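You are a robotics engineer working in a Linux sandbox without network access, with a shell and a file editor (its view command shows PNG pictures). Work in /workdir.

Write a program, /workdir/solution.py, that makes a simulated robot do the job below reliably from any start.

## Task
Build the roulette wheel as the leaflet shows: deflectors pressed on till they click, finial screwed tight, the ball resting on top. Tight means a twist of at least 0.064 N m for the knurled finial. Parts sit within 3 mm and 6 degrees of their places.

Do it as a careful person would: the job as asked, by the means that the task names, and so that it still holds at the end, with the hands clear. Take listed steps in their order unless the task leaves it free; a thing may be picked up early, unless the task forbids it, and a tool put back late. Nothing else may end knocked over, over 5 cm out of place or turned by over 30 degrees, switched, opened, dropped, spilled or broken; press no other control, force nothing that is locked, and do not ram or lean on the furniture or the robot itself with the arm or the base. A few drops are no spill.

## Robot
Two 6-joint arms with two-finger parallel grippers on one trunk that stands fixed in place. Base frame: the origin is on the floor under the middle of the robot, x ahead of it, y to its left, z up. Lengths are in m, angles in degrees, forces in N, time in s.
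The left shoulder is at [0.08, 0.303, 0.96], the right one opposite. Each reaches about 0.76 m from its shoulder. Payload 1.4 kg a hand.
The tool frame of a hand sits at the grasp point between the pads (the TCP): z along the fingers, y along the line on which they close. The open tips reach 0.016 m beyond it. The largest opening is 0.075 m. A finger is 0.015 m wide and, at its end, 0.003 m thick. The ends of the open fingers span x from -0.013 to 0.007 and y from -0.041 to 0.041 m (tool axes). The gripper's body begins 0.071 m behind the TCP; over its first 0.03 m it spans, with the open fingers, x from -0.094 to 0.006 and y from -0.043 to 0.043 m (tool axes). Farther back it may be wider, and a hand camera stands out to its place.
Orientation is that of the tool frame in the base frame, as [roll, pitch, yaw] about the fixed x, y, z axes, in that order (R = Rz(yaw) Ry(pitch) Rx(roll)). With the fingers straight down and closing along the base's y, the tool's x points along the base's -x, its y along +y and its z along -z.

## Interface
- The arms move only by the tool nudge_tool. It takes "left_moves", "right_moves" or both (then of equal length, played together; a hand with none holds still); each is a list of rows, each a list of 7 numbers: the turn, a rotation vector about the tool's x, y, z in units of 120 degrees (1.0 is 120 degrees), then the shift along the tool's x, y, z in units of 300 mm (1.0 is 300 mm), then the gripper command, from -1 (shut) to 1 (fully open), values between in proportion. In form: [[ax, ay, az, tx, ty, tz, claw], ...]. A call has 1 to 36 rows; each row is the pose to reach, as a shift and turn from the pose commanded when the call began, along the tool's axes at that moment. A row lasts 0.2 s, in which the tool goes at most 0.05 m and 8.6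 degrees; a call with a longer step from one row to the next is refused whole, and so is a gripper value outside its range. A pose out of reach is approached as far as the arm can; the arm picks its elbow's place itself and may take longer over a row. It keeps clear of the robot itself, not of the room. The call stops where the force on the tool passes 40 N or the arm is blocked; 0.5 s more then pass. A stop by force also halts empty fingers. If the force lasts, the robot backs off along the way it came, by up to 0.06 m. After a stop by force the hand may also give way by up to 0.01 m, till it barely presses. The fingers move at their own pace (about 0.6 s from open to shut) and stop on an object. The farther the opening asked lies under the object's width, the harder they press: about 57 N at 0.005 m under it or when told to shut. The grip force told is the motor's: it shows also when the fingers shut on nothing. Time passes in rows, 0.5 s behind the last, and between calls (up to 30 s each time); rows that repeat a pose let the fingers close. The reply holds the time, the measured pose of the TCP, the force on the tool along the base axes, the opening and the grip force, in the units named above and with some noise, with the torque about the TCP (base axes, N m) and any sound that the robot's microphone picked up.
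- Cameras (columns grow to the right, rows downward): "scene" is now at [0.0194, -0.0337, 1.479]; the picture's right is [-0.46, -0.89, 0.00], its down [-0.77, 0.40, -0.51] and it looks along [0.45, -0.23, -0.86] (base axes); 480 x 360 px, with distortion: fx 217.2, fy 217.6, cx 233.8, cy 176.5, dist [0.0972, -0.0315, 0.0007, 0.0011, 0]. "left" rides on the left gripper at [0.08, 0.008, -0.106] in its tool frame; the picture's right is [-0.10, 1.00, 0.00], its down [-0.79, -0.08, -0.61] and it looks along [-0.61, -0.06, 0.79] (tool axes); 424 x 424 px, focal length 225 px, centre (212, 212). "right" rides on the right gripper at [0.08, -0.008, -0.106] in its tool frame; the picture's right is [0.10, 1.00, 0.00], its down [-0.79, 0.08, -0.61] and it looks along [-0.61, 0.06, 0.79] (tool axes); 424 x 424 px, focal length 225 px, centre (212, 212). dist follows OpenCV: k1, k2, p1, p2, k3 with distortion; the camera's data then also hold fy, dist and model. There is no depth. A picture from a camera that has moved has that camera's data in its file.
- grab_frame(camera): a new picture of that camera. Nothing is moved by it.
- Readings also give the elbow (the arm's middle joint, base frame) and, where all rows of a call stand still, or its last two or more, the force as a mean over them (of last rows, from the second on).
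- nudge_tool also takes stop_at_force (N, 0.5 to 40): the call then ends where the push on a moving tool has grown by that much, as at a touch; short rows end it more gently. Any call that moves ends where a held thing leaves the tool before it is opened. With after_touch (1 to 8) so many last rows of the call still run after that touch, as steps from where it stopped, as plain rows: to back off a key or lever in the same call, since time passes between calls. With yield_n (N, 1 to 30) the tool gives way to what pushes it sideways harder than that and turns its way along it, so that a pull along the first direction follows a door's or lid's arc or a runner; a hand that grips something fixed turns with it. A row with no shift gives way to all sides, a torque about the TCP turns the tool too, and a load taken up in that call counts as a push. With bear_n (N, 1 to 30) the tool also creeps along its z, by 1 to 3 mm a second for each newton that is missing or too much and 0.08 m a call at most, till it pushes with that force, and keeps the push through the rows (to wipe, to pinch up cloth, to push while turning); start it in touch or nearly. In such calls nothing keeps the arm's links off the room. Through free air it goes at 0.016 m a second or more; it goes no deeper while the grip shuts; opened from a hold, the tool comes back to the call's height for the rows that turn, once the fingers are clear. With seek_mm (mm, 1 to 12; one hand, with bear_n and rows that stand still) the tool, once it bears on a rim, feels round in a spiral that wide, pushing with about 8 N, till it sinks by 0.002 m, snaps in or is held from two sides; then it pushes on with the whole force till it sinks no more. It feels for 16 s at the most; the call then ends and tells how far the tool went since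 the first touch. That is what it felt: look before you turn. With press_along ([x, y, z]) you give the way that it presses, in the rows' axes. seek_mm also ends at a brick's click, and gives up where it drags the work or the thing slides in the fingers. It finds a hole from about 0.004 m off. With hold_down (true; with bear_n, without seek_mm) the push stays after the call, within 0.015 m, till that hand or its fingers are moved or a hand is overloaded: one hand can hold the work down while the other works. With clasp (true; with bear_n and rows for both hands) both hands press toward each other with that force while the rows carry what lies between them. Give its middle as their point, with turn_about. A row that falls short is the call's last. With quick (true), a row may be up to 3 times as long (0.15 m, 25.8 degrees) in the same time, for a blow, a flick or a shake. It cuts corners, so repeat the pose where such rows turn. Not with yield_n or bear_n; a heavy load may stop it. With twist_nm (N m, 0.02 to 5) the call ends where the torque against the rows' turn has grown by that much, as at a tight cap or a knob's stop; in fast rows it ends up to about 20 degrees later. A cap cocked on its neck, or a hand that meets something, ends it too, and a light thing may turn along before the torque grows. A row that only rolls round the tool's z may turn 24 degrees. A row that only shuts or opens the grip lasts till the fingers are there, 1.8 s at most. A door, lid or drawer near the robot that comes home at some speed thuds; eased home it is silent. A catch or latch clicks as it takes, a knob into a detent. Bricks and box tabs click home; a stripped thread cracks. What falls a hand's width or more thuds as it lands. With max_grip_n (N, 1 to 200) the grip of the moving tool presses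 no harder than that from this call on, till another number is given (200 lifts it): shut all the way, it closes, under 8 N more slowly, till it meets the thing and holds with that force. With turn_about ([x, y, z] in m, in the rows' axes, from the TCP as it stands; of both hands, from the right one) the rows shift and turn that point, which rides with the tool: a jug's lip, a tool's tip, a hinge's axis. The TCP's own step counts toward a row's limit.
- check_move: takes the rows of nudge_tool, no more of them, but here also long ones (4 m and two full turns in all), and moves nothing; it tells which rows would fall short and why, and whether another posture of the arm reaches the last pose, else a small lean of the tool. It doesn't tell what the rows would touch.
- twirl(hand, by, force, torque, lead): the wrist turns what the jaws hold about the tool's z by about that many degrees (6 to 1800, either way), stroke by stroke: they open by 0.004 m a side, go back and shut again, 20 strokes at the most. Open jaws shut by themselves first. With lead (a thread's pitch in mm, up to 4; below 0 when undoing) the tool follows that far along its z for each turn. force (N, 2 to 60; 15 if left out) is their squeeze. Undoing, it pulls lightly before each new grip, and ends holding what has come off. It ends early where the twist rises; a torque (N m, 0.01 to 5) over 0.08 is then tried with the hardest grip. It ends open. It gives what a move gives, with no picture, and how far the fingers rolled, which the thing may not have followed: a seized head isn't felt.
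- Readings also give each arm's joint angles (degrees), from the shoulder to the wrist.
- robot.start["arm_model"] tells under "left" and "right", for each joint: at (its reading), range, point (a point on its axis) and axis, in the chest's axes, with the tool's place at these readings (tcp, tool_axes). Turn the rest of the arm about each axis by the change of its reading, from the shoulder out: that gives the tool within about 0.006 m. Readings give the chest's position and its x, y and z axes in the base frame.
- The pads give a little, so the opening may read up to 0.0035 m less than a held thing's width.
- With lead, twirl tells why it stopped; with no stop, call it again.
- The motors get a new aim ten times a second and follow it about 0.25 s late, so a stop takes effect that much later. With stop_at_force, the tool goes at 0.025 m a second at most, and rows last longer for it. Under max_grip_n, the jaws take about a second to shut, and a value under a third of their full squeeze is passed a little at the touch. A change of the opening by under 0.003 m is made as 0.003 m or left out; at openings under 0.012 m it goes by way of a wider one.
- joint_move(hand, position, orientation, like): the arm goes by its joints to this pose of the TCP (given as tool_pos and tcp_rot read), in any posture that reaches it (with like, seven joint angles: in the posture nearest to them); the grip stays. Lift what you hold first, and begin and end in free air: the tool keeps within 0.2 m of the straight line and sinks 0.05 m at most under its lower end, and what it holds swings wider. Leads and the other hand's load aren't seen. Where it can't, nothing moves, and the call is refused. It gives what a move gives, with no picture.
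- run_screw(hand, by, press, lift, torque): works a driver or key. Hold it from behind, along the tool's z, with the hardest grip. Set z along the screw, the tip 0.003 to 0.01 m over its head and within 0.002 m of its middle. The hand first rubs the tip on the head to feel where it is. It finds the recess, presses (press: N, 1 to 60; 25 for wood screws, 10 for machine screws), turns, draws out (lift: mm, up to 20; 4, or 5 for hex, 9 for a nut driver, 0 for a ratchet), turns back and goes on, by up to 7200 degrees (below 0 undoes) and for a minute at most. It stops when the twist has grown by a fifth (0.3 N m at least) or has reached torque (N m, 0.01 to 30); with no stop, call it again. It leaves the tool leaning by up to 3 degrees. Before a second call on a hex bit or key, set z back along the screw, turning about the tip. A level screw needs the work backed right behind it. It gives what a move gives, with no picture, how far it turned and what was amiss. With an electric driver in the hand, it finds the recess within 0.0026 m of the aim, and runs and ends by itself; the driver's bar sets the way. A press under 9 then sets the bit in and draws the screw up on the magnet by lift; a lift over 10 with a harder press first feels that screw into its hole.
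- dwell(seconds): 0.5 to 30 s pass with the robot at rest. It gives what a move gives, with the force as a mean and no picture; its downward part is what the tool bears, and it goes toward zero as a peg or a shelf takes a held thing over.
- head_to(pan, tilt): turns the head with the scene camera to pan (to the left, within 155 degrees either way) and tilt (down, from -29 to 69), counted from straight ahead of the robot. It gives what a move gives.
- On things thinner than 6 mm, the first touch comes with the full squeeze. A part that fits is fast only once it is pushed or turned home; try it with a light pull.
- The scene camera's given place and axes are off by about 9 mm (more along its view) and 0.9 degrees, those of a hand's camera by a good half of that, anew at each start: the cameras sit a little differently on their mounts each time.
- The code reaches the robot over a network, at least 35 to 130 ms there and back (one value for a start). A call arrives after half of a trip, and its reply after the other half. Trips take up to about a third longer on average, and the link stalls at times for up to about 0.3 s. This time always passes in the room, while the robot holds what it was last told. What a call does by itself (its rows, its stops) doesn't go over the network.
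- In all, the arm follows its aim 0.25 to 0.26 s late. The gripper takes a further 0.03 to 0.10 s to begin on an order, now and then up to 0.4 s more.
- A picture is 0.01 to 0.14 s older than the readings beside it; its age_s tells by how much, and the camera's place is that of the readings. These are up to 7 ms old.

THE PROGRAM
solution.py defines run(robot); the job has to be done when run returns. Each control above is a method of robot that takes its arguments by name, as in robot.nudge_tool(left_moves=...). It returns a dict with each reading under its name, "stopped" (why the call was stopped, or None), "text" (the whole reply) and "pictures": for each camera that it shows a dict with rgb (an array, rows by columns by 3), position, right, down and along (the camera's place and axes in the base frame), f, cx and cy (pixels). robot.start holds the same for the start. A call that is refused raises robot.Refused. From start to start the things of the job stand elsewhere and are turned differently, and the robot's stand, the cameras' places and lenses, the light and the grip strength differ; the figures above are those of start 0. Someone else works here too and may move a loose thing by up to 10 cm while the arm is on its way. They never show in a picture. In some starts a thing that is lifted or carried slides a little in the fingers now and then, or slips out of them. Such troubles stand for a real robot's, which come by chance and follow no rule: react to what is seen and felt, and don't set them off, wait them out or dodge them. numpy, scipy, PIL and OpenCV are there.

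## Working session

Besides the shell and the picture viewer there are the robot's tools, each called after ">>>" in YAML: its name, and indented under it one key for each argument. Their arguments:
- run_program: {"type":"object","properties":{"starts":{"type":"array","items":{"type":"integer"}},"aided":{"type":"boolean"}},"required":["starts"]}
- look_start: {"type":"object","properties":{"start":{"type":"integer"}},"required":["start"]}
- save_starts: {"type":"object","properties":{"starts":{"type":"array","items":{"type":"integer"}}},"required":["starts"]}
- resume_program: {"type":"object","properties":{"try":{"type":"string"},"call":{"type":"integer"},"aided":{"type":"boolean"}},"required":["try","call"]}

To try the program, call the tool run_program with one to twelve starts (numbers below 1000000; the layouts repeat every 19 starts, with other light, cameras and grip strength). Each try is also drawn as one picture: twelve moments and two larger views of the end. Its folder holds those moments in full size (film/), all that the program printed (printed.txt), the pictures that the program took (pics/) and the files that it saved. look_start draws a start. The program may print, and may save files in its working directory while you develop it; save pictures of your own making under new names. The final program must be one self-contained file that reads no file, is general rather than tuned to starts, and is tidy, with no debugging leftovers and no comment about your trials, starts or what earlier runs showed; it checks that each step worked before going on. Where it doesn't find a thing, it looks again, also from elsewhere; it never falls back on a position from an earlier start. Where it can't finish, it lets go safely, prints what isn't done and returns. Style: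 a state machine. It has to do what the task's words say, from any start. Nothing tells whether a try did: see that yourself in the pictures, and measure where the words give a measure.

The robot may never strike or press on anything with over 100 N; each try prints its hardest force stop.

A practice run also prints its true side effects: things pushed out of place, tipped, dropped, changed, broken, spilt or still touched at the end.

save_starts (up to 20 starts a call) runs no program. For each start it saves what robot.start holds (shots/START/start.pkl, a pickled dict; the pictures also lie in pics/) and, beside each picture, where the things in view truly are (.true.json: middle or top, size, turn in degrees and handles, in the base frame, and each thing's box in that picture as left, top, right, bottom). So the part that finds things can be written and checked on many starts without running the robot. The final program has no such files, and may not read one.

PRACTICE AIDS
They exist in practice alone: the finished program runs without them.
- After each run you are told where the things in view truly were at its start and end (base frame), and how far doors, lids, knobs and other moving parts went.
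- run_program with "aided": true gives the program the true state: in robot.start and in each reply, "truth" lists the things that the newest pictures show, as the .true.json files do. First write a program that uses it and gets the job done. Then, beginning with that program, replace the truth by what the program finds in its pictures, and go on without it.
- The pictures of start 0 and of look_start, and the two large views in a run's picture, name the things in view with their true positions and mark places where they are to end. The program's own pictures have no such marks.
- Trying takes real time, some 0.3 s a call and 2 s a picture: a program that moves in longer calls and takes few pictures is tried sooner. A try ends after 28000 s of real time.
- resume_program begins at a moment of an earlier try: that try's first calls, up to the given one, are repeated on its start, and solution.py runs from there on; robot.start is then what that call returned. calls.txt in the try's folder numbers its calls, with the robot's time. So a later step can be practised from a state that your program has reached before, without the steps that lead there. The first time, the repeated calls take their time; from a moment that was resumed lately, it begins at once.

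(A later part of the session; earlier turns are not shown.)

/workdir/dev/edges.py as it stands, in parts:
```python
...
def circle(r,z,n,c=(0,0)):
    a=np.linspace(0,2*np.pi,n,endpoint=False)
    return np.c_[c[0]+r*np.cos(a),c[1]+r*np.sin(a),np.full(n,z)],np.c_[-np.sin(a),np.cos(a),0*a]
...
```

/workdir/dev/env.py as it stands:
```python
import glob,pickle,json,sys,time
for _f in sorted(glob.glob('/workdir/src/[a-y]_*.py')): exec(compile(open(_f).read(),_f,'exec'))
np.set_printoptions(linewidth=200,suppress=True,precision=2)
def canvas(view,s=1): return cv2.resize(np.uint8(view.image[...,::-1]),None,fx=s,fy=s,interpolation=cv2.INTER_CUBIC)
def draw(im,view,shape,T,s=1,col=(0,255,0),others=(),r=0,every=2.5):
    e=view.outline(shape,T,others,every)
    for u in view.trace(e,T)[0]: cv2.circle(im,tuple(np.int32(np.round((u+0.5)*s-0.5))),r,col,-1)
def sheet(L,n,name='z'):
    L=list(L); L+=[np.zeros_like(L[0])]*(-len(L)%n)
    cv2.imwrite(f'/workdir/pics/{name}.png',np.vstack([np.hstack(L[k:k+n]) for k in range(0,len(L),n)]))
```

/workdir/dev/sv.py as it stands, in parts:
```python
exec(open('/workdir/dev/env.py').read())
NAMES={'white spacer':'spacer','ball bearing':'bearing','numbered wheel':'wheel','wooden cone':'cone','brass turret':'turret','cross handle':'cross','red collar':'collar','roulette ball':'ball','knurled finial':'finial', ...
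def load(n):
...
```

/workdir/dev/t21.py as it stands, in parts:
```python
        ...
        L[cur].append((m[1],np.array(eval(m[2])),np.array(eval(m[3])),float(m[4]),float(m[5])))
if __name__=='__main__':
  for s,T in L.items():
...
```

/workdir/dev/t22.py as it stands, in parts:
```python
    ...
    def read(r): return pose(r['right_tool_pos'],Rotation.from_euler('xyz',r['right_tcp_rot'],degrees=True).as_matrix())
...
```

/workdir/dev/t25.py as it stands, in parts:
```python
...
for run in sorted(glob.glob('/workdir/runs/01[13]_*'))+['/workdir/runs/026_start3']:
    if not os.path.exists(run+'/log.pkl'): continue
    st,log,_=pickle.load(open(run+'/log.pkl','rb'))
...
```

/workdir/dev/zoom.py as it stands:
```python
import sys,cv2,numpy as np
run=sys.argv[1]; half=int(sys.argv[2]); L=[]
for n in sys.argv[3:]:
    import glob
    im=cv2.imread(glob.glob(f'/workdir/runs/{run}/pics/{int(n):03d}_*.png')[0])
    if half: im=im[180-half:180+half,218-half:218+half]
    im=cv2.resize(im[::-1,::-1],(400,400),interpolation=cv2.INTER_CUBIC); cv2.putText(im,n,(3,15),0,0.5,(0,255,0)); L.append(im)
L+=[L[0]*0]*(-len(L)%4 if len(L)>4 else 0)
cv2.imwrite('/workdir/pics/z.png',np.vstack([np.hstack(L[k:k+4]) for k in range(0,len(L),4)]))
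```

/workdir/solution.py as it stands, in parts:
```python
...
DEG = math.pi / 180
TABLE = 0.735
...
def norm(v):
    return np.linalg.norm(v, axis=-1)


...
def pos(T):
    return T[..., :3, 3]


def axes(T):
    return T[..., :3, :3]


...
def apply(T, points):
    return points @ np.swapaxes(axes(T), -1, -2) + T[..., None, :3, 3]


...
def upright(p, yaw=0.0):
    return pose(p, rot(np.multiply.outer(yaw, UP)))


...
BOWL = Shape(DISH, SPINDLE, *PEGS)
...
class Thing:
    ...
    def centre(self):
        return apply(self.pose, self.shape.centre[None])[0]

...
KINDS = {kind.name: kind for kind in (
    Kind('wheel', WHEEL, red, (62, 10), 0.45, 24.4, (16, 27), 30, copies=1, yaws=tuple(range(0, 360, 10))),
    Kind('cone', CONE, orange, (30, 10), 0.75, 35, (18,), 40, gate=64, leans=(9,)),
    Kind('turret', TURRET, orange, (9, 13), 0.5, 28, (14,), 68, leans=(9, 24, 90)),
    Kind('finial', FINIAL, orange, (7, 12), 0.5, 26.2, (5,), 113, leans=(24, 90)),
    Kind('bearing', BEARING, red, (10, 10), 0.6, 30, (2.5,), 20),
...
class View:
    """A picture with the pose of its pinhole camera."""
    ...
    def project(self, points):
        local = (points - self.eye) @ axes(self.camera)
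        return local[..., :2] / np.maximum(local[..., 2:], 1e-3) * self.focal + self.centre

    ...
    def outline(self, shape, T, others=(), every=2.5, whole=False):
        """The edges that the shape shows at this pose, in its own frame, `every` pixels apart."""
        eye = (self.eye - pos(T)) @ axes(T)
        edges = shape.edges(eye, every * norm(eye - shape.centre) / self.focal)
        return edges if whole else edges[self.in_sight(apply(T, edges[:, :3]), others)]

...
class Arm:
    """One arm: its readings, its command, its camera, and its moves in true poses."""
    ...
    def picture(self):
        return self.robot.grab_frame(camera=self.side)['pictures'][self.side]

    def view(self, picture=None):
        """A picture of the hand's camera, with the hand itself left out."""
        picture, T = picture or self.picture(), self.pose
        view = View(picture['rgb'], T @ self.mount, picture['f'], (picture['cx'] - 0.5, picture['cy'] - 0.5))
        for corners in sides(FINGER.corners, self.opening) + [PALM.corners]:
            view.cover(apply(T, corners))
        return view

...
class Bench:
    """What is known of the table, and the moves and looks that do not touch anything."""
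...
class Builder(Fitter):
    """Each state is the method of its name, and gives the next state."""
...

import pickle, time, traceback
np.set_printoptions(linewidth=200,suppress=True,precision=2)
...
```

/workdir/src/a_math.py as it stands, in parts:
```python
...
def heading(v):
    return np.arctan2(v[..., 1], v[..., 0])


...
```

```bash
cd /workdir && ls runs/032_start8/pics/*.png | sed 's/.*\///; s/_.*//' | tr '\n' ' ' | cut -c1-700; python3 dev/zoom.py 032_start8 0 $(ls runs/032_start8/pics/*right.png | sed 's/.*\///; s/_.*//' | awk '$1>=47 && $1<=64' | head -4) $(ls runs/032_start8/pics/*right.png | sed 's/.*\///; s/_.*//' | awk '$1>=262 && $1<=302' | sed -n '2p;5p;7p;8p')
```

```text
000 000 000 007 009 012 014 017 021 023 026 028 031 033 036 038 041 043 045 048 050 053 055 058 061 063 066 075 082 085 087 091 094 100 104 122 125 129 131 133 135 141 145 162 165 168 171 174 176 179 190 194 196 198 201 206 210 223 225 230 232 234 236 242 244 246 249 251 254 256 258 260 262 265 267 269 271 273 275 277 281 286 289 291 293 296 298 300 305 307 316 324 329 335 347 356 365 378 394 398 400 408 416 421 430 441 447 458 470 486 489 491 500 507 512 519 529 538 549 561 577 580 582 589 596 601 609 620 626 637 646 662 665 671 679 682 687 694 706 711 721 734 749 752 758 764 768 773 782 789 799 810 823 839 842 844 848 856 861 870 878 889 899 912 928 931 933 939 941 946 952 962 973 981 
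```

View /workdir/pics/z.png

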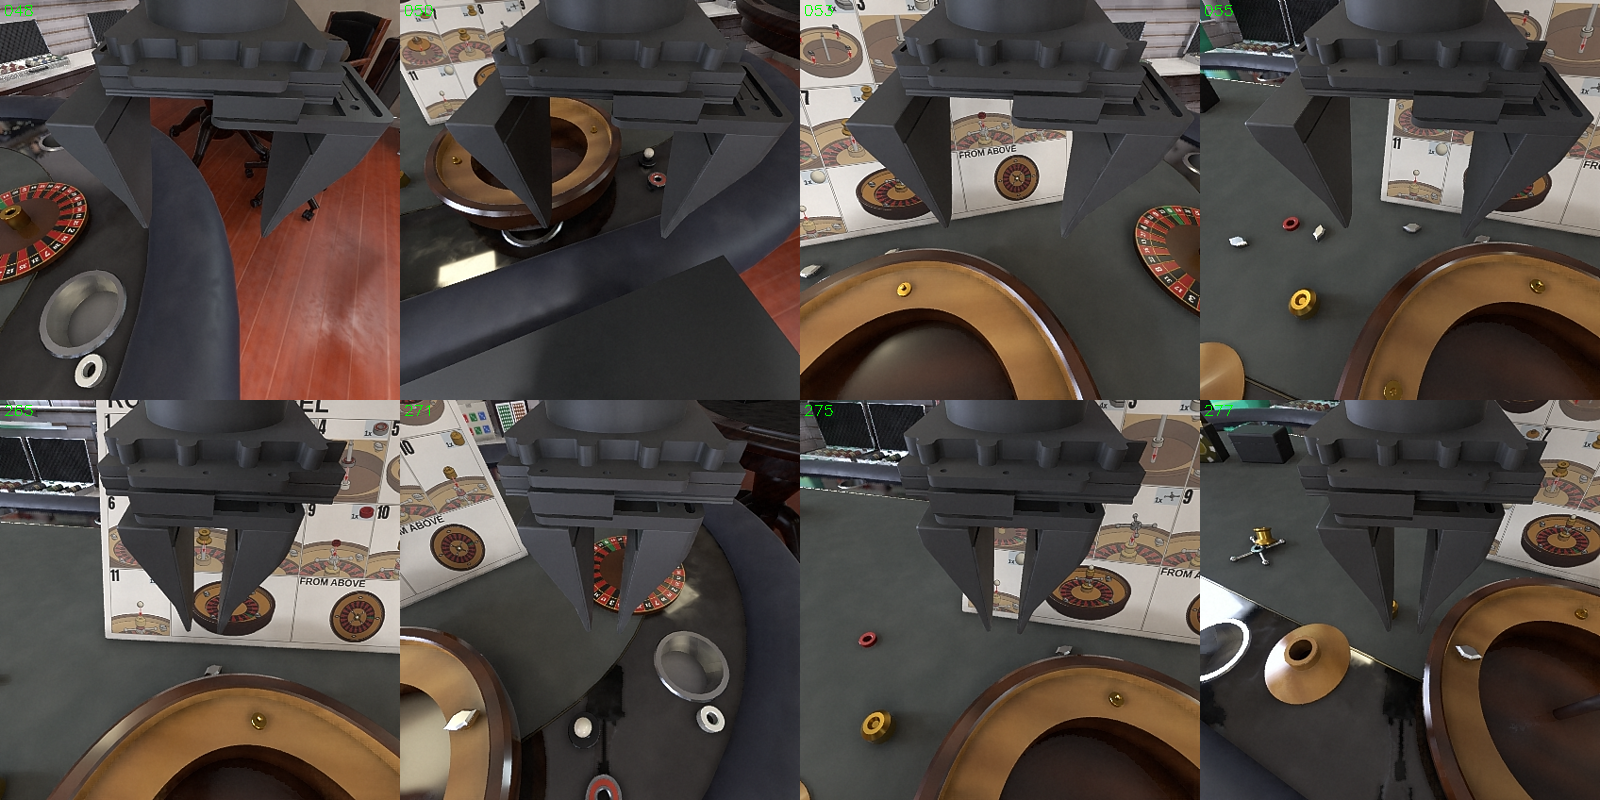

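```bash
cd /workdir && cat > dev/dbg.py <<'EOF'

import pickle, time, traceback
np.set_printoptions(linewidth=200,suppress=True,precision=2)
class Rec:
    def __init__(s,robot): s.r=robot; s.start=robot.start; s.Refused=robot.Refused; s.log=[]; s.pics=0; s.marks=[]
    def __getattr__(s,name):
        def call(**kw):
            try: rep=getattr(s.r,name)(**kw)
            except s.Refused as e: s.log.append((name,kw,{'refused':str(e)},None)); raise
            if name!='grab_frame': rep={k:v for k,v in rep.items() if k!='pictures'}
            s.log.append((name,kw,rep,None))
            if rep.get('heard'): print('   HEARD',rep['heard'],'call',len(s.log))
            if rep.get('stopped'): print('   STOPPED',str(rep['stopped'])[:80],'call',len(s.log))
            return rep
        return call
_print=print
_LOG=open('log.txt','w')
def print(*a): _print(*a,file=_LOG,flush=True)
def show_truth(robot,name):
    T=[r for n,kw,r,_ in robot.log if n=='grab_frame'][-1].get('truth') or []; bw=[t for t in T if 'bowl' in t['name']]
    for t in T:
        if name in t['name'] and bw and norm(np.subtract(t['centre'],bw[0]['centre'])[:2])<0.15:
            B=upright([*bw[0]['centre'][:2],TABLE],bw[0]['yaw']*DEG); print('  TRUTH',t['name'],(np.array(t['centre'])-pos(B))@axes(B)*1e3,'yaw',t['yaw']-bw[0]['yaw'],'tilt',t['tilt'])
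_verify=Builder.on_verify
def _v(self):
    name=self.carry.part.name; r=_verify(self); show_truth(self.robot,name); return r
Builder.on_verify=_v
def _lastpic(): return max(k for k,l in enumerate(ROBOT.log) if l[0]=='grab_frame')+1
_accept=Bench.accept
def _a(self,arm,view,thing,found,*a,**k):
    ROBOT.marks.append((getattr(view,'call',_lastpic()),thing.name,view.camera,thing.pose,found.pose,found.score)); return _accept(self,arm,view,thing,found,*a,**k)
Bench.accept=_a
_held=Bench.see_held
def _h(self,arm,view,*a,**k):
    p=arm.held; T=p.pose; r=_held(self,arm,view,*a,**k); ROBOT.marks.append((_lastpic(),p.name,view.camera,T,p.pose,0.0)); return r
Bench.see_held=_h
_pic=Arm.picture
def _p(self):
    p=_pic(self); p['call']=len(ROBOT.log); return p
Arm.picture=_p
_view=Arm.view
def _w(self,picture=None):
    picture=picture or self.picture(); v=_view(self,picture); v.call=picture['call']; return v
Arm.view=_w
def trace(*items):
    if items[0]=='STATE': items+=('cpu',int(time.process_time()))
    print(*[f'{x:.2f}' if isinstance(x,float) else x for x in items],f'#{len(ROBOT.log)}')
def run(robot):
    global ROBOT,B
    ROBOT=Rec(robot); B=Builder(ROBOT)
    try: B.run()
    except Exception: print(traceback.format_exc()); _print(traceback.format_exc()[-400:])
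    _print('left',[k.name for k,_ in B.todo],'cpu',int(time.process_time()))
    pickle.dump((robot.start,ROBOT.log,ROBOT.marks),open('log.pkl','wb'))
EOF
cat > dev/rp.py <<'EOF'
"""replay(run, upto): runs the run's own program on its logged replies; returns the namespace"""
import pickle,os,sys,glob
class Stop(BaseException): pass
class Fake:
    class Refused(Exception): pass
    def __init__(s,start,log,upto): s.start=start; s.log=log; s.k=0; s.upto=upto
    def __getattr__(s,name):
        def call(**kw):
            if s.k>=min(s.upto,len(s.log)): raise Stop()
            n,_,rep,_=s.log[s.k]; s.k+=1
            assert n==name,(n,name,s.k)
            if 'refused' in rep: raise s.Refused(rep['refused'])
            return rep
        return call
def rundir(r): return sorted(glob.glob(f'/workdir/runs/*_start{r}'))[-1] if str(r).isdigit() else f'/workdir/runs/{r}'
def replay(run,upto=10**9):
    d=rundir(run); start,log,_=pickle.load(open(d+'/log.pkl','rb'))
    src=open(d+'/solution.py').read(); src=src[:src.index('import pickle, time')]+open('/workdir/dev/dbg.py').read()
    os.makedirs('/tmp/rp',exist_ok=True); os.chdir('/tmp/rp'); ns={'__name__':'__main__'}; exec(compile(src,'sol','exec'),ns)
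    try: ns['run'](Fake(start,log,upto))
    except Stop: pass
    os.chdir('/workdir'); return ns
if __name__=='__main__':
    ns=replay(sys.argv[1],int(sys.argv[2]) if len(sys.argv)>2 else 10**9); d=rundir(sys.argv[1])
    pickle.dump(ns['ROBOT'].marks,open(d+'/marks.pkl','wb')); os.system(f'cp /tmp/rp/log.txt {d}/log2.txt')
EOF
cat > dev/ov.py <<'EOF'
"""ov.py run size call[:name][@] ... : overlay sheet; red prior, green found; size>0 zooms on the thing (half width px)"""
exec(open('/workdir/dev/env.py').read())
import os
r=sys.argv[1]; d=sorted(glob.glob(f'/workdir/runs/*_start{r}'))[-1] if r.isdigit() else f'/workdir/runs/{r}'
start,log,marks=pickle.load(open(d+'/log.pkl','rb'))
if os.path.exists(d+'/marks.pkl'): marks=pickle.load(open(d+'/marks.pkl','rb'))
half=int(sys.argv[2]); L=[]; S=400
for a in sys.argv[3:]:
    bare=a.endswith('@'); a=a.rstrip('@'); n,_,name=a.partition(':'); n=int(n)
    while log[n-1][0]!='grab_frame': n-=1
    p=list(log[n-1][2]['pictures'].values())[0]; M=[m for m in marks or [] if m[0]==n and name in m[1]]
    c=np.array([212.,212]); h=212
    if half:
        h=half; c=np.array([218.,180])
        if M:
            v=View(p['rgb'],M[0][2],p['f'],(p['cx']-.5,p['cy']-.5)); sh=BOWL if M[0][1]=='bowl' else KINDS[M[0][1]].shape
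            if M[0][1]!='bowl': c=v.project(apply(M[0][4],sh.centre[None]))[0]
    s=S/2/h; A=np.array([[-s,0,S/2+s*c[0]],[0,-s,S/2+s*c[1]]])
    im=cv2.warpAffine(np.uint8(255*(p['rgb'][...,::-1]/255)**0.8),A,(S,S),flags=cv2.INTER_CUBIC)
    for m in [] if bare else M:
        v=View(p['rgb'],m[2],p['f'],(p['cx']-.5,p['cy']-.5)); sh=BOWL if m[1]=='bowl' else KINDS[m[1]].shape
        for T,col in ((m[3],(0,0,255)),(m[4],(0,255,0))):
            for u in v.trace(v.outline(sh,T),T)[0]@A[:,:2].T+A[:,2]: cv2.circle(im,tuple(np.int32(np.round(u))),1 if s>2 else 0,col,-1)
    cv2.putText(im,f'{n} '+' '.join(f'{m[1][:4]}{m[5]:.2f}' for m in M),(3,15),0,0.5,(0,255,255)); L.append(im)
sheet(L,min(4,len(L)))
EOF
(python3 dev/rp.py 8 330 &  python3 dev/rp.py 9 & wait); grep -n -B9 -m1 "not where it seemed" runs/032_start8/log2.txt | cut -c1-170;  grep -n -B5 -m1 "camera did not" runs/032_start8/log2.txt | cut -c1-170; grep -E "^(held|see bowl)" runs/032_start8/log2.txt | tail -12
```

```text
left ['deflector', 'deflector', 'spacer', 'bearing', 'wheel', 'cone', 'turret', 'cross', 'collar', 'finial', 'ball'] cpu 77
36-STATE PICK 13 108.70 cpu 37 #47
37-see deflector 0.42 91 5.02 [-0.71 -0.01 -3.63 -0.45 -1.1   0.43] #50
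38-settled [ 1.44  1.48  2.99  0.24 -0.24  0.03] #51
39-see deflector 0.39 109 2.69 [ 0.21 -1.25  1.1   0.63  0.27  0.65] #52
40-settled [-0.37  0.42 -0.26 -0.23  0.12  0.24] #53
41-see deflector 0.39 119 8.31 [-0.6  -1.28 -0.35  0.76  0.33 -1.17] #54
42-settled [ 0.43  1.04  1.28  0.27 -0.22  0.02] #61
43-see deflector 0.28 119 3.04 [-0.37 -0.67 -0.36  0.54  0.32 -0.86] #62
44-gripped 0.00 42.70 [ 0.07 -0.48  0.95  0.05  0.04  0.02] #63
45:The deflector is not where it seemed to be.
see bowl 1.41 95 14.04 [ 2.25 -0.81  1.07  0.22  0.05  0.16] #170
see bowl 1.36 104 2.92 [-0.14 -0.71 -1.42  0.    0.09 -0.11] #185
held 0.91 60 [-0.52  0.12 -0.12 -0.03 -0.24  0.22] #294
see bowl 1.30 162 5.79 [ 1.03 -2.4   2.04 -0.21 -0.11  0.14] #294
held 0.73 61 [-0.46  0.12 -0.23 -0.04 -0.16  0.28] #300
see bowl 1.31 88 4.61 [ 0.39 -0.79  0.59  0.12  0.01  0.34] #300
held 0.81 60 [-0.45  0.03 -0.04 -0.05 -0.06  0.56] #311
see bowl 1.30 81 1.26 [ 0.21 -0.05 -0.03  0.15  0.04 -0.03] #311
held 0.78 60 [-0.61  0.01 -0.05 -0.   -0.62  0.6 ] #319
see bowl 1.31 82 1.48 [ 0.06 -0.11  0.17  0.13  0.    0.12] #319
held 0.79 63 [-0.27  0.03 -0.06  0.01  0.95  0.45] #328
see bowl 1.33 79 0.86 [ 0.02 -0.05  0.26  0.1   0.03  0.02] #328
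```

```bash
cd /workdir && sed -n 30,36p runs/032_start8/log2.txt; python3 dev/ov.py 8 50 47 47@ 54 62@ 300:defl 300@ 311:defl 319@; python3 - <<'EOF'
import pickle,numpy as np
st,log,_=pickle.load(open('/workdir/runs/032_start8/log.pkl','rb'))
last=None
for k,(n,kw,r,_) in enumerate(log[:330]):
    T=r.get('truth')
    if T and n=='grab_frame':
        s=[(tuple(np.round(t['centre'],3).tolist()),t['yaw']) for t in T if 'defl' in t['name'] and t['centre'][2]<0.75]
        if k<70 and s: print(k+1,s)
EOF
```

```text
STATE CHOOSE 13 75.40 cpu 35 #45
carry deflector 1.23 right 1.00 seat [-0.1   0.    0.05] #45
STATE INSPECT 13 75.40 cpu 35 #45
see deflector 0.40 92 5.71 [ -2.9   13.29  -2.17  -0.56  -0.71 -17.71] #47
STATE CHOOSE 13 108.70 cpu 36 #47
carry deflector 1.20 right 1.00 seat [-0.1   0.    0.05] #47
STATE PICK 13 108.70 cpu 37 #47
6 [((0.548, -0.084, 0.74), -164.0), ((0.507, 0.007, 0.74), -85.0)]
8 [((0.548, -0.084, 0.74), -164.0), ((0.59, -0.201, 0.74), 108.0), ((0.507, 0.007, 0.74), -85.0)]
10 [((0.548, -0.084, 0.74), -164.0), ((0.59, -0.201, 0.74), 108.0), ((0.507, 0.007, 0.74), -85.0)]
12 [((0.548, -0.084, 0.74), -164.0), ((0.507, 0.007, 0.74), -85.0)]
14 [((0.548, -0.084, 0.74), -164.0), ((0.507, 0.007, 0.74), -85.0)]
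17 [((0.548, -0.084, 0.74), -164.0), ((0.59, -0.201, 0.74), 108.0), ((0.507, 0.007, 0.74), -85.0)]
19 [((0.548, -0.084, 0.74), -164.0), ((0.507, 0.007, 0.74), -85.0)]
21 [((0.548, -0.084, 0.74), -164.0), ((0.507, 0.007, 0.74), -85.0)]
23 [((0.548, -0.084, 0.74), -164.0), ((0.507, 0.007, 0.74), -85.0)]
25 [((0.548, -0.084, 0.74), -164.0), ((0.59, -0.201, 0.74), 108.0), ((0.507, 0.007, 0.74), -85.0)]
27 [((0.548, -0.084, 0.74), -164.0), ((0.507, 0.007, 0.74), -85.0)]
29 [((0.548, -0.084, 0.74), -164.0), ((0.507, 0.007, 0.74), -85.0)]
31 [((0.548, -0.084, 0.74), -164.0), ((0.507, 0.007, 0.74), -85.0)]
33 [((0.548, -0.084, 0.74), -164.0), ((0.59, -0.201, 0.74), 108.0), ((0.595, -0.291, 0.74), 126.0), ((0.507, 0.007, 0.74), -85.0)]
35 [((0.548, -0.084, 0.74), -164.0), ((0.59, -0.201, 0.74), 108.0), ((0.595, -0.291, 0.74), 126.0), ((0.507, 0.007, 0.74), -85.0)]
37 [((0.548, -0.084, 0.74), -164.0), ((0.59, -0.201, 0.74), 108.0), ((0.595, -0.291, 0.74), 126.0), ((0.507, 0.007, 0.74), -85.0)]
39 [((0.548, -0.084, 0.74), -164.0), ((0.507, 0.007, 0.74), -85.0)]
41 [((0.548, -0.084, 0.74), -164.0), ((0.507, 0.007, 0.74), -85.0)]
43 [((0.548, -0.084, 0.74), -164.0), ((0.59, -0.201, 0.74), 108.0), ((0.595, -0.291, 0.74), 126.0), ((0.507, 0.007, 0.74), -85.0)]
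45 [((0.548, -0.084, 0.74), -164.0), ((0.59, -0.201, 0.74), 108.0), ((0.595, -0.291, 0.74), 126.0), ((0.507, 0.007, 0.74), -85.0)]
47 [((0.548, -0.084, 0.74), -164.0), ((0.507, 0.007, 0.74), -85.0)]
50 [((0.548, -0.084, 0.74), -164.0), ((0.507, 0.007, 0.74), -85.0)]
52 [((0.548, -0.084, 0.74), -164.0), ((0.507, 0.007, 0.74), -85.0)]
54 [((0.548, -0.084, 0.74), -164.0), ((0.507, 0.007, 0.74), -85.0)]
62 [((0.548, -0.084, 0.74), -164.0), ((0.507, 0.007, 0.74), -85.0)]
68 [((0.548, -0.084, 0.74), -164.0), ((0.59, -0.201, 0.74), 108.0), ((0.507, 0.007, 0.74), -85.0)]
```

View /workdir/pics/z.png

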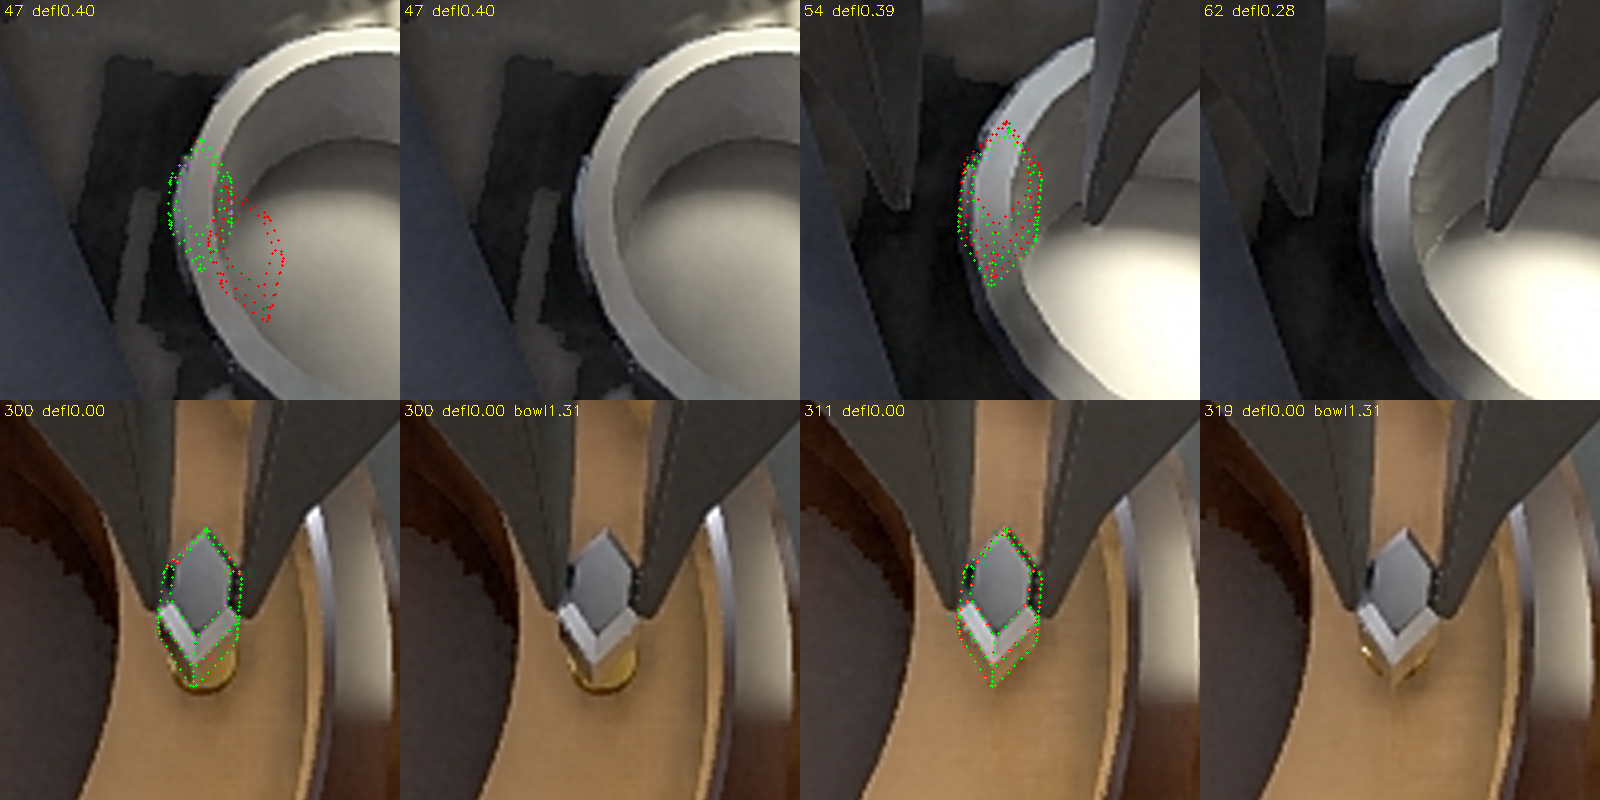

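```bash
cd /workdir && cat > dev/tr.py <<'EOF'
"""tr.py run name from to : truth of a part near the bowl per call, in the bowl's frame"""
exec(open('/workdir/dev/env.py').read())
r=sys.argv[1]; d=sorted(glob.glob(f'/workdir/runs/*_start{r}'))[-1] if r.isdigit() else f'/workdir/runs/{r}'
start,log,marks=pickle.load(open(d+'/log.pkl','rb')); B=None
for k,(n,kw,rep,_) in enumerate(log):
    T=rep.get('truth') or []
    for t in T:
        if 'bowl' in t['name']: B=upright([*t['centre'][:2],TABLE],t['yaw']*DEG)
    if int(sys.argv[3])<=k+1<=int(sys.argv[4]):
        side='left' if 'left_moves' in kw or kw.get('camera')=='left' else 'right'
        tp=np.array(rep.get(side+'_tool_pos',[0,0,0])); S=[t for t in T if sys.argv[2] in t['name']]
        S=sorted(S,key=lambda t:norm(np.array(t['centre'])-tp))[:1]
        print(k+1,n[:5],len(kw.get(side+'_moves',[])),'tcp',tp*1e3,'F',rep.get(side+'_force'),'w',rep.get(side+'_gripper_width'),*[((np.array(t['centre'])-pos(B))@axes(B)*1e3,t['yaw']-round(heading(B[:,0])/DEG),t['tilt']) for t in S],str(rep.get('stopped') or '')[:40])
EOF
python3 dev/tr.py 8 defl 298 330; echo; python3 dev/tr.py 8 defl 184 192
```

```text
298 nudge 1 tcp [ 530.2 -327.7  823.4] F [0.1, -0.5, -0.4] w 0.0114 (array([  3., 105.,  73.]), 178.0, 0) 
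299 nudge 1 tcp [ 528.8 -327.5  824.8] F [2.1, 0.0, -0.2] w 0.0114 (array([  3., 103.,  75.]), 178.0, 0) 
300 grab_ 0 tcp [0. 0. 0.] F None w None (array([  -0., -104.,   55.]), 0.0, 0) 
301 nudge 5 tcp [ 528.  -329.9  815.5] F [-1.3, 0.3, 1.8] w 0.0114 (array([  3., 103.,  66.]), 179.0, 0) 
302 nudge 1 tcp [ 529.5 -330.4  815.6] F [-2.3, 0.0, -0.4] w 0.0114 (array([  4., 104.,  66.]), 179.0, 0) 
303 nudge 1 tcp [ 530.8 -328.5  816.7] F [1.7, -0.4, -1.2] w 0.0114 (array([  4., 105.,  66.]), 179.0, 0) 
304 nudge 1 tcp [ 530.9 -329.   816.5] F [4.9, -0.9, -0.5] w 0.0114 (array([  4., 105.,  66.]), 178.0, 0) 
305 nudge 1 tcp [ 528.9 -328.1  814. ] F [2.5, -0.4, -0.4] w 0.0114 (array([  3., 103.,  64.]), 178.0, 0) 
306 nudge 1 tcp [ 529.4 -327.1  816.1] F [5.1, -0.1, 0.3] w 0.0114 (array([  2., 104.,  66.]), 179.0, 0) 
307 nudge 1 tcp [ 528.6 -329.3  815.3] F [0.8, 0.0, -0.8] w 0.0114 (array([  2., 103.,  66.]), 179.0, 0) 
308 nudge 5 tcp [ 529.6 -330.8  810.7] F [1.3, 1.1, 4.5] w 0.0114 (array([  4., 104.,  61.]), 179.0, 0) 
309 nudge 32 tcp [ 529.6 -330.4  810.9] F [1.4, 0.7, 2.9] w 0.0114 (array([  4., 104.,  61.]), 179.0, 0) 
310 nudge 5 tcp [ 529.1 -328.7  815.9] F [0.1, -0.2, -0.5] w 0.0114 (array([  4., 104.,  66.]), 178.0, 0) 
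311 grab_ 0 tcp [0. 0. 0.] F None w None (array([  -0., -104.,   55.]), 0.0, 0) 
312 nudge 1 tcp [ 529.5 -328.1  814.6] F [1.9, 0.3, 1.2] w 0.0114 (array([  3., 104.,  64.]), 179.0, 0) 
313 nudge 1 tcp [ 528.6 -327.6  815.3] F [1.0, 1.0, 0.8] w 0.0114 (array([  2., 103.,  65.]), 179.0, 1) 
314 nudge 1 tcp [ 529.  -329.8  815.9] F [1.3, 0.6, 0.3] w 0.0114 (array([  4., 104.,  66.]), 179.0, 0) 
315 nudge 1 tcp [ 529.  -329.2  814.8] F [-1.0, 0.2, 2.0] w 0.0114 (array([  3., 104.,  65.]), 179.0, 0) 
316 nudge 5 tcp [ 531.2 -329.6  810.7] F [0.8, 0.1, 3.5] w 0.0114 (array([  2., 106.,  61.]), 179.0, 1) 
317 nudge 32 tcp [ 531.3 -330.1  810.6] F [-0.1, 0.2, 2.9] w 0.0114 (array([  3., 106.,  61.]), 179.0, 1) 
318 nudge 5 tcp [ 529.8 -327.9  818.5] F [-0.8, -0.2, -0.6] w 0.0114 (array([  3., 104.,  68.]), 179.0, 1) 
319 grab_ 0 tcp [0. 0. 0.] F None w None (array([  -0., -104.,   55.]), 0.0, 0) 
320 nudge 1 tcp [ 530.8 -327.7  816.7] F [-0.2, 0.0, 0.7] w 0.0114 (array([  3., 106.,  67.]), 179.0, 0) 
321 nudge 1 tcp [ 527.8 -327.6  813.4] F [-4.1, -0.3, -0.2] w 0.0114 (array([  3., 103.,  64.]), 179.0, 1) 
322 nudge 1 tcp [ 528.8 -328.2  813.9] F [-2.2, -0.2, -0.6] w 0.0114 (array([  3., 104.,  64.]), 179.0, 1) 
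323 nudge 1 tcp [ 529.7 -328.1  816.3] F [2.7, -0.7, -0.7] w 0.0114 (array([  3., 104.,  66.]), 179.0, 0) 
324 nudge 1 tcp [ 528.9 -329.5  815.2] F [0.6, -0.3, 0.1] w 0.0114 (array([  3., 104.,  65.]), 179.0, 0) 
325 nudge 5 tcp [ 529.3 -329.8  810.8] F [-1.6, 0.7, 2.0] w 0.0114 (array([  3., 104.,  61.]), 179.0, 0) 
326 nudge 32 tcp [ 530.1 -330.4  810.7] F [1.5, 0.6, 2.9] w 0.0114 (array([  4., 105.,  61.]), 179.0, 0) 
327 nudge 5 tcp [ 528.6 -328.   816.3] F [-0.3, 0.2, -0.2] w 0.0114 (array([  3., 103.,  66.]), 179.0, 1) 
328 grab_ 0 tcp [0. 0. 0.] F None w None (array([  -0., -104.,   55.]), 0.0, 0) 
329 nudge 5 tcp [ 528.9 -329.2  816.1] F [1.8, -0.3, -0.5] w 0.0114 (array([  2., 104.,  66.]), 179.0, 1) 
330 nudge 1 tcp [ 528.3 -330.6  815.3] F [-1.1, 0.8, 0.1] w 0.0114 (array([  4., 103.,  65.]), 179.0, 2) 

184 nudge 1 tcp [ 318.6 -326.9  811.8] F [0.5, -0.8, 0.7] w 0.0114 (array([  -0., -105.,   66.]), 0.0, 0) 
185 nudge 1 tcp [ 318.5 -327.   809.8] F [-2.2, -0.3, 0.4] w 0.0114 (array([  -0., -105.,   64.]), 1.0, 1) 
186 nudge 1 tcp [ 319.9 -327.9  811.5] F [-0.6, 0.0, -1.4] w 0.0114 (array([  -1., -103.,   65.]), 1.0, 0) 
187 nudge 1 tcp [ 318.7 -328.   810.7] F [1.5, -0.1, -0.5] w 0.0114 (array([  -1., -104.,   65.]), 1.0, 0) 
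188 nudge 5 tcp [ 319.4 -328.   805.3] F [-1.6, 0.6, 6.0] w 0.0114 (array([  -0., -104.,   60.]), 0.0, 0) 
189 nudge 32 tcp [ 319.1 -327.9  801.1] F [-0.8, -1.3, 3.7] w 0.0114 (array([  -0., -104.,   55.]), 0.0, 0) 
190 nudge 5 tcp [ 318.7 -328.   800.8] F [0.4, -2.5, 9.1] w 0.0114 (array([  -0., -104.,   55.]), 0.0, 0) 
191 nudge 1 tcp [ 318.7 -327.4  801.2] F [-0.8, -0.6, -1.1] w 0.0114 (array([  -0., -104.,   55.]), 0.0, 0) 
192 nudge 2 tcp [ 318.6 -327.6  801.1] F [-0.3, 0.2, -0.4] w 0.0175 (array([  -0., -104.,   55.]), 0.0, 0) 
```

```bash
cd /workdir && (python3 dev/rp.py 10 120 &  python3 dev/rp.py 15 & wait); head -32 runs/032_start10/log2.txt | cut -c1-120 | grep -v scan;  grep -n -B4 -m1 "camera did not" runs/032_start8/log2.txt | cut -c1-170; python3 dev/ov.py 8 100 294:bowl 300:bowl 311:bowl 319:bowl
```

```text
left ['deflector', 'deflector', 'deflector', 'spacer', 'bearing', 'wheel', 'cone', 'turret', 'cross', 'collar', 'finial', 'ball'] cpu 53
STATE START 13 0.00 cpu 0 #0
STATE FIND_BOWL 13 4.20 cpu 0 #4
see bowl 1.34 225 15.88 [ 25.32 -22.56  10.94  -0.37  -6.8   -0.86] #14ssee bowl 1.37 216 1.17 [-2.51  1.2  -0.79  0.6  
see bowl 1.21 240 30.72 [ -7.07 -11.03   7.63  -2.2    1.45   9.46] #42
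see bowl 0.96 175 17.38 [-6.81 -9.2  10.06 -1.69  1.28  5.84] #42
see bowl 1.03 221 26.57 [ 0.76  3.14 -9.16  2.32  1.42found wheel 0.79 [ 0.42 -0.72  0.75] 0.00 #45
found cone 1.31 [ 0.28 -0.14  0.75] 0.00 #45
found turret 1.15 [ 0.51 -0.01  0.75] 0.00 #45
found finial 1.05 [0.59 0.08 0.74] 109.14 #45
found bearing 0.79 [ 0.27 -0.68  0.74] 0.00 #45
found collar 1.26 [0.39 0.05 0.74] 0.00 #45
found ball 1.61 [ 0.27 -0.59  0.75] 0.00 #45
found spacer 1.49 [ 0.31 -0.56  0.74] 0.00 #45
found cross 0.91 [ 0.51 -0.17  0.74] 0.00 #45
57
```

View /workdir/pics/z.png

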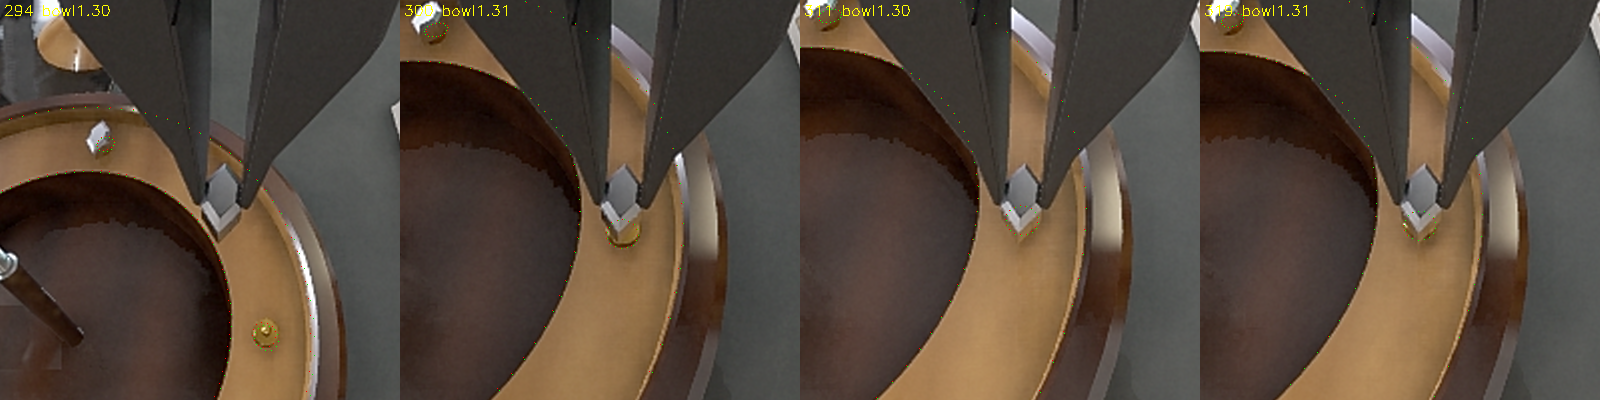

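```bash
cd /workdir && sed -i "s#os.makedirs('/tmp/rp',exist_ok=True); os.chdir('/tmp/rp')#w='/tmp/rp/'+os.path.basename(d); os.makedirs(w,exist_ok=True); os.chdir(w)#; s#cp /tmp/rp/log.txt#cp /tmp/rp/{os.path.basename(d)}/log.txt#" dev/rp.py && (python3 dev/rp.py 10 60 &  python3 dev/rp.py 8 215 & wait); head -32 runs/032_start10/log2.txt | cut -c1-120 | grep -v scan;  grep -n -B4 -m1 "camera did not" runs/032_start8/log2.txt | cut -c1-170; python3 - <<'EOF'
import pickle
for r in ('032_start10','032_start8'):
    st,log,_=pickle.load(open(f'/workdir/runs/{r}/log.pkl','rb'))
    print([k+1 for k,l in enumerate(log[:220]) if l[1].get('camera')=='left'])
    k=[k for k,l in enumerate(log[:220]) if l[1].get('camera')=='left'][:4]
    for i in k: print(log[i-1][2]['left_joint angles'],log[i-1][2]['left_tool_pos'],log[i-1][2]['left_tcp_rot'])
EOF
```

```text
STATE START 13 0.00 cpu 0 #0
STATE FIND_BOWL 13 4.20 cpu 0 #4
see bowl 1.29 221 0.74 [  2.6  -10.63  -1.06   0.17   0.58  -0.81] #14
see bowl 1.29 208 0.64 [-0.43 -1.34  0.07 -0.05 -0.03 -0.03] #14
see bowl 1.12 217 0.36 [ 0.78  0.57  0.68  0.09 -0.16  0.01] #14
see bowl 1.21 216 0.87 [0.92 0.23 0.08 0.03 0.07 0.05] #14
STATE SURVEY 13 23.60 cpu 2 #14
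see bowl 1.21 240 30.72 [ -7.07 -11.03   7.63  -2.2    1.45   9.46] #42
see bowl 0.96 175 17.38 [-6.81 -9.2  10.06 -1.69  1.28  5.84] #42
see bowl 1.03 221 26.57 [ 0.76  3.14 -9.16  2.32  1.42 -0.1 ] #42
see bowl 1.13 245 0.71 [-0.9   0.74 -1.7   0.15  0.09  0.04] #42
SURVEY: the left camera did not see the bowl where it was
STATE RECOVER 13 56.40 cpu 4 #42
STATE FIND_BOWL 13 56.40 cpu 4 #43
see bowl 1.23 224 0.66 [ 4.97 -8.93 -0.18 -0.07  0.1  -3.86] #49
STATE SURVEY 13 89.00 cpu 5 #49
175-see bowl 1.18 233 26.79 [-6.98  4.51 -4.01 -0.13  1.83  9.12] #207
176-see bowl 1.12 226 60.39 [ 5.36  0.71  6.32 -2.05 -1.8  -0.32] #207
177-see bowl 1.15 226 55.14 [ 5.76  4.73 -5.69  2.11  0.24 -0.14] #207
178-see bowl 1.18 229 26.10 [ 7.21  2.46  1.3   0.2  -1.22 -0.15] #207
179:SEARCH: the left camera did not see the bowl where it was
[36, 38, 40, 42, 204, 206, 208, 210]
[54.6, 66.6, 0.0, 34.9, 29.9, 90.3, 0.8] [0.4455, -0.2426, 0.8834] [-179.4, 48.7, 126.6]
[43.9, 77.7, 0.0, 25.2, 23.1, 55.9, -22.6] [0.4988, -0.2322, 0.8571] [179.2, 60.9, 95.2]
[58.3, 70.2, 0.0, 36.9, 20.1, 100.7, 8.7] [0.4408, -0.2688, 0.8556] [-179.2, 53.5, 136.1]
[55.2, 70.8, 0.0, 33.8, 19.8, 90.5, 1.2] [0.4573, -0.2703, 0.8711] [-178.7, 55.6, 127.0]
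[201, 203, 205, 207]
[60.5, 60.0, 0.0, 40.6, 36.4, 90.4, 1.2] [0.3718, -0.25, 0.9002] [-179.2, 43.0, 121.2]
[54.4, 64.0, 0.0, 40.6, 29.4, 71.5, -17.3] [0.4054, -0.2522, 0.8776] [179.7, 48.8, 100.3]
[66.4, 67.9, 0.0, 32.9, 33.5, 108.8, 18.9] [0.3597, -0.2851, 0.877] [-178.4, 48.5, 141.1]
[60.7, 62.9, 0.0, 45.4, 23.5, 90.3, 1.3] [0.3813, -0.2722, 0.8672] [-178.9, 48.2, 121.3]
```

```bash
cd /workdir && python3 dev/ov.py 10 110 36 38 40 42 && cp pics/z.png pics/z1.png && python3 dev/ov.py 8 110 201 203 205 207 && python3 -c "
import cv2,numpy as np
cv2.imwrite('pics/z.png',np.vstack([cv2.imread('pics/z1.png'),cv2.imread('pics/z.png')]))"
```

```text
(no output)
```

View /workdir/pics/z.png

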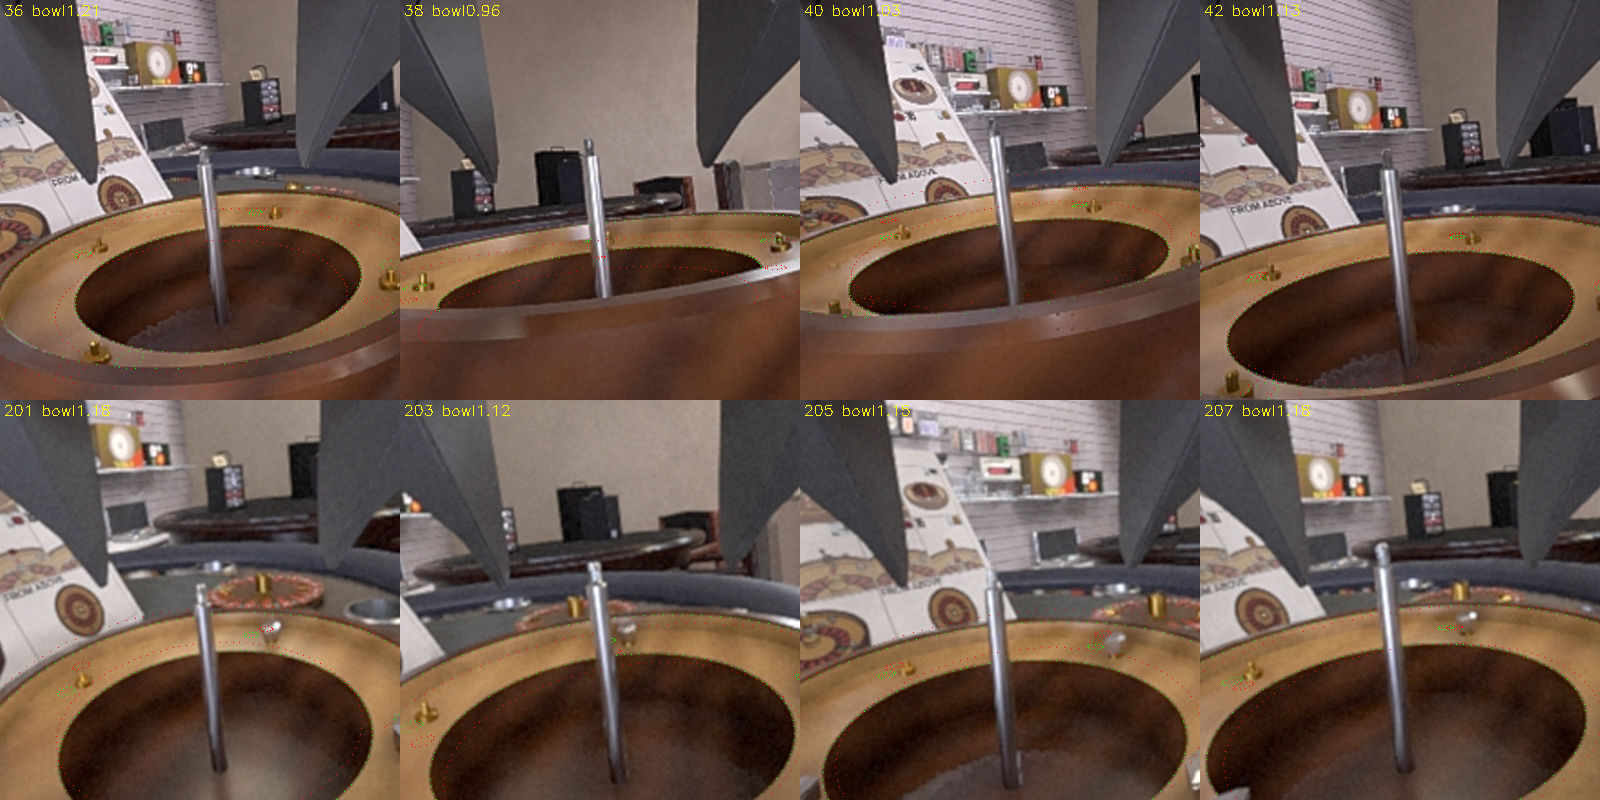

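```bash
cd /workdir && (for s in 15 13 3 4 10; do python3 dev/rp.py $s; done & for s in 17 16 8; do python3 dev/rp.py $s; done; wait) >/dev/null 2>&1; for s in 13 15 17; do echo "=== $s"; grep -E '^(found|carry|The |[A-Z_]+:|STATE (SURVEY|FINISH|SEARCH)|   (STOP))' runs/032_start$s/log2.txt | cut -c1-110 | awk '{k=$0; sub(/#[0-9]+$/,"",k); sub(/ [0-9.]+ /," ",k); if(k!=p) print; p=k}' | head -60; done
```

```text
Still running in the background as job /tmp/bash_jobs.1000/98267ffb816a (pid 6215).
```

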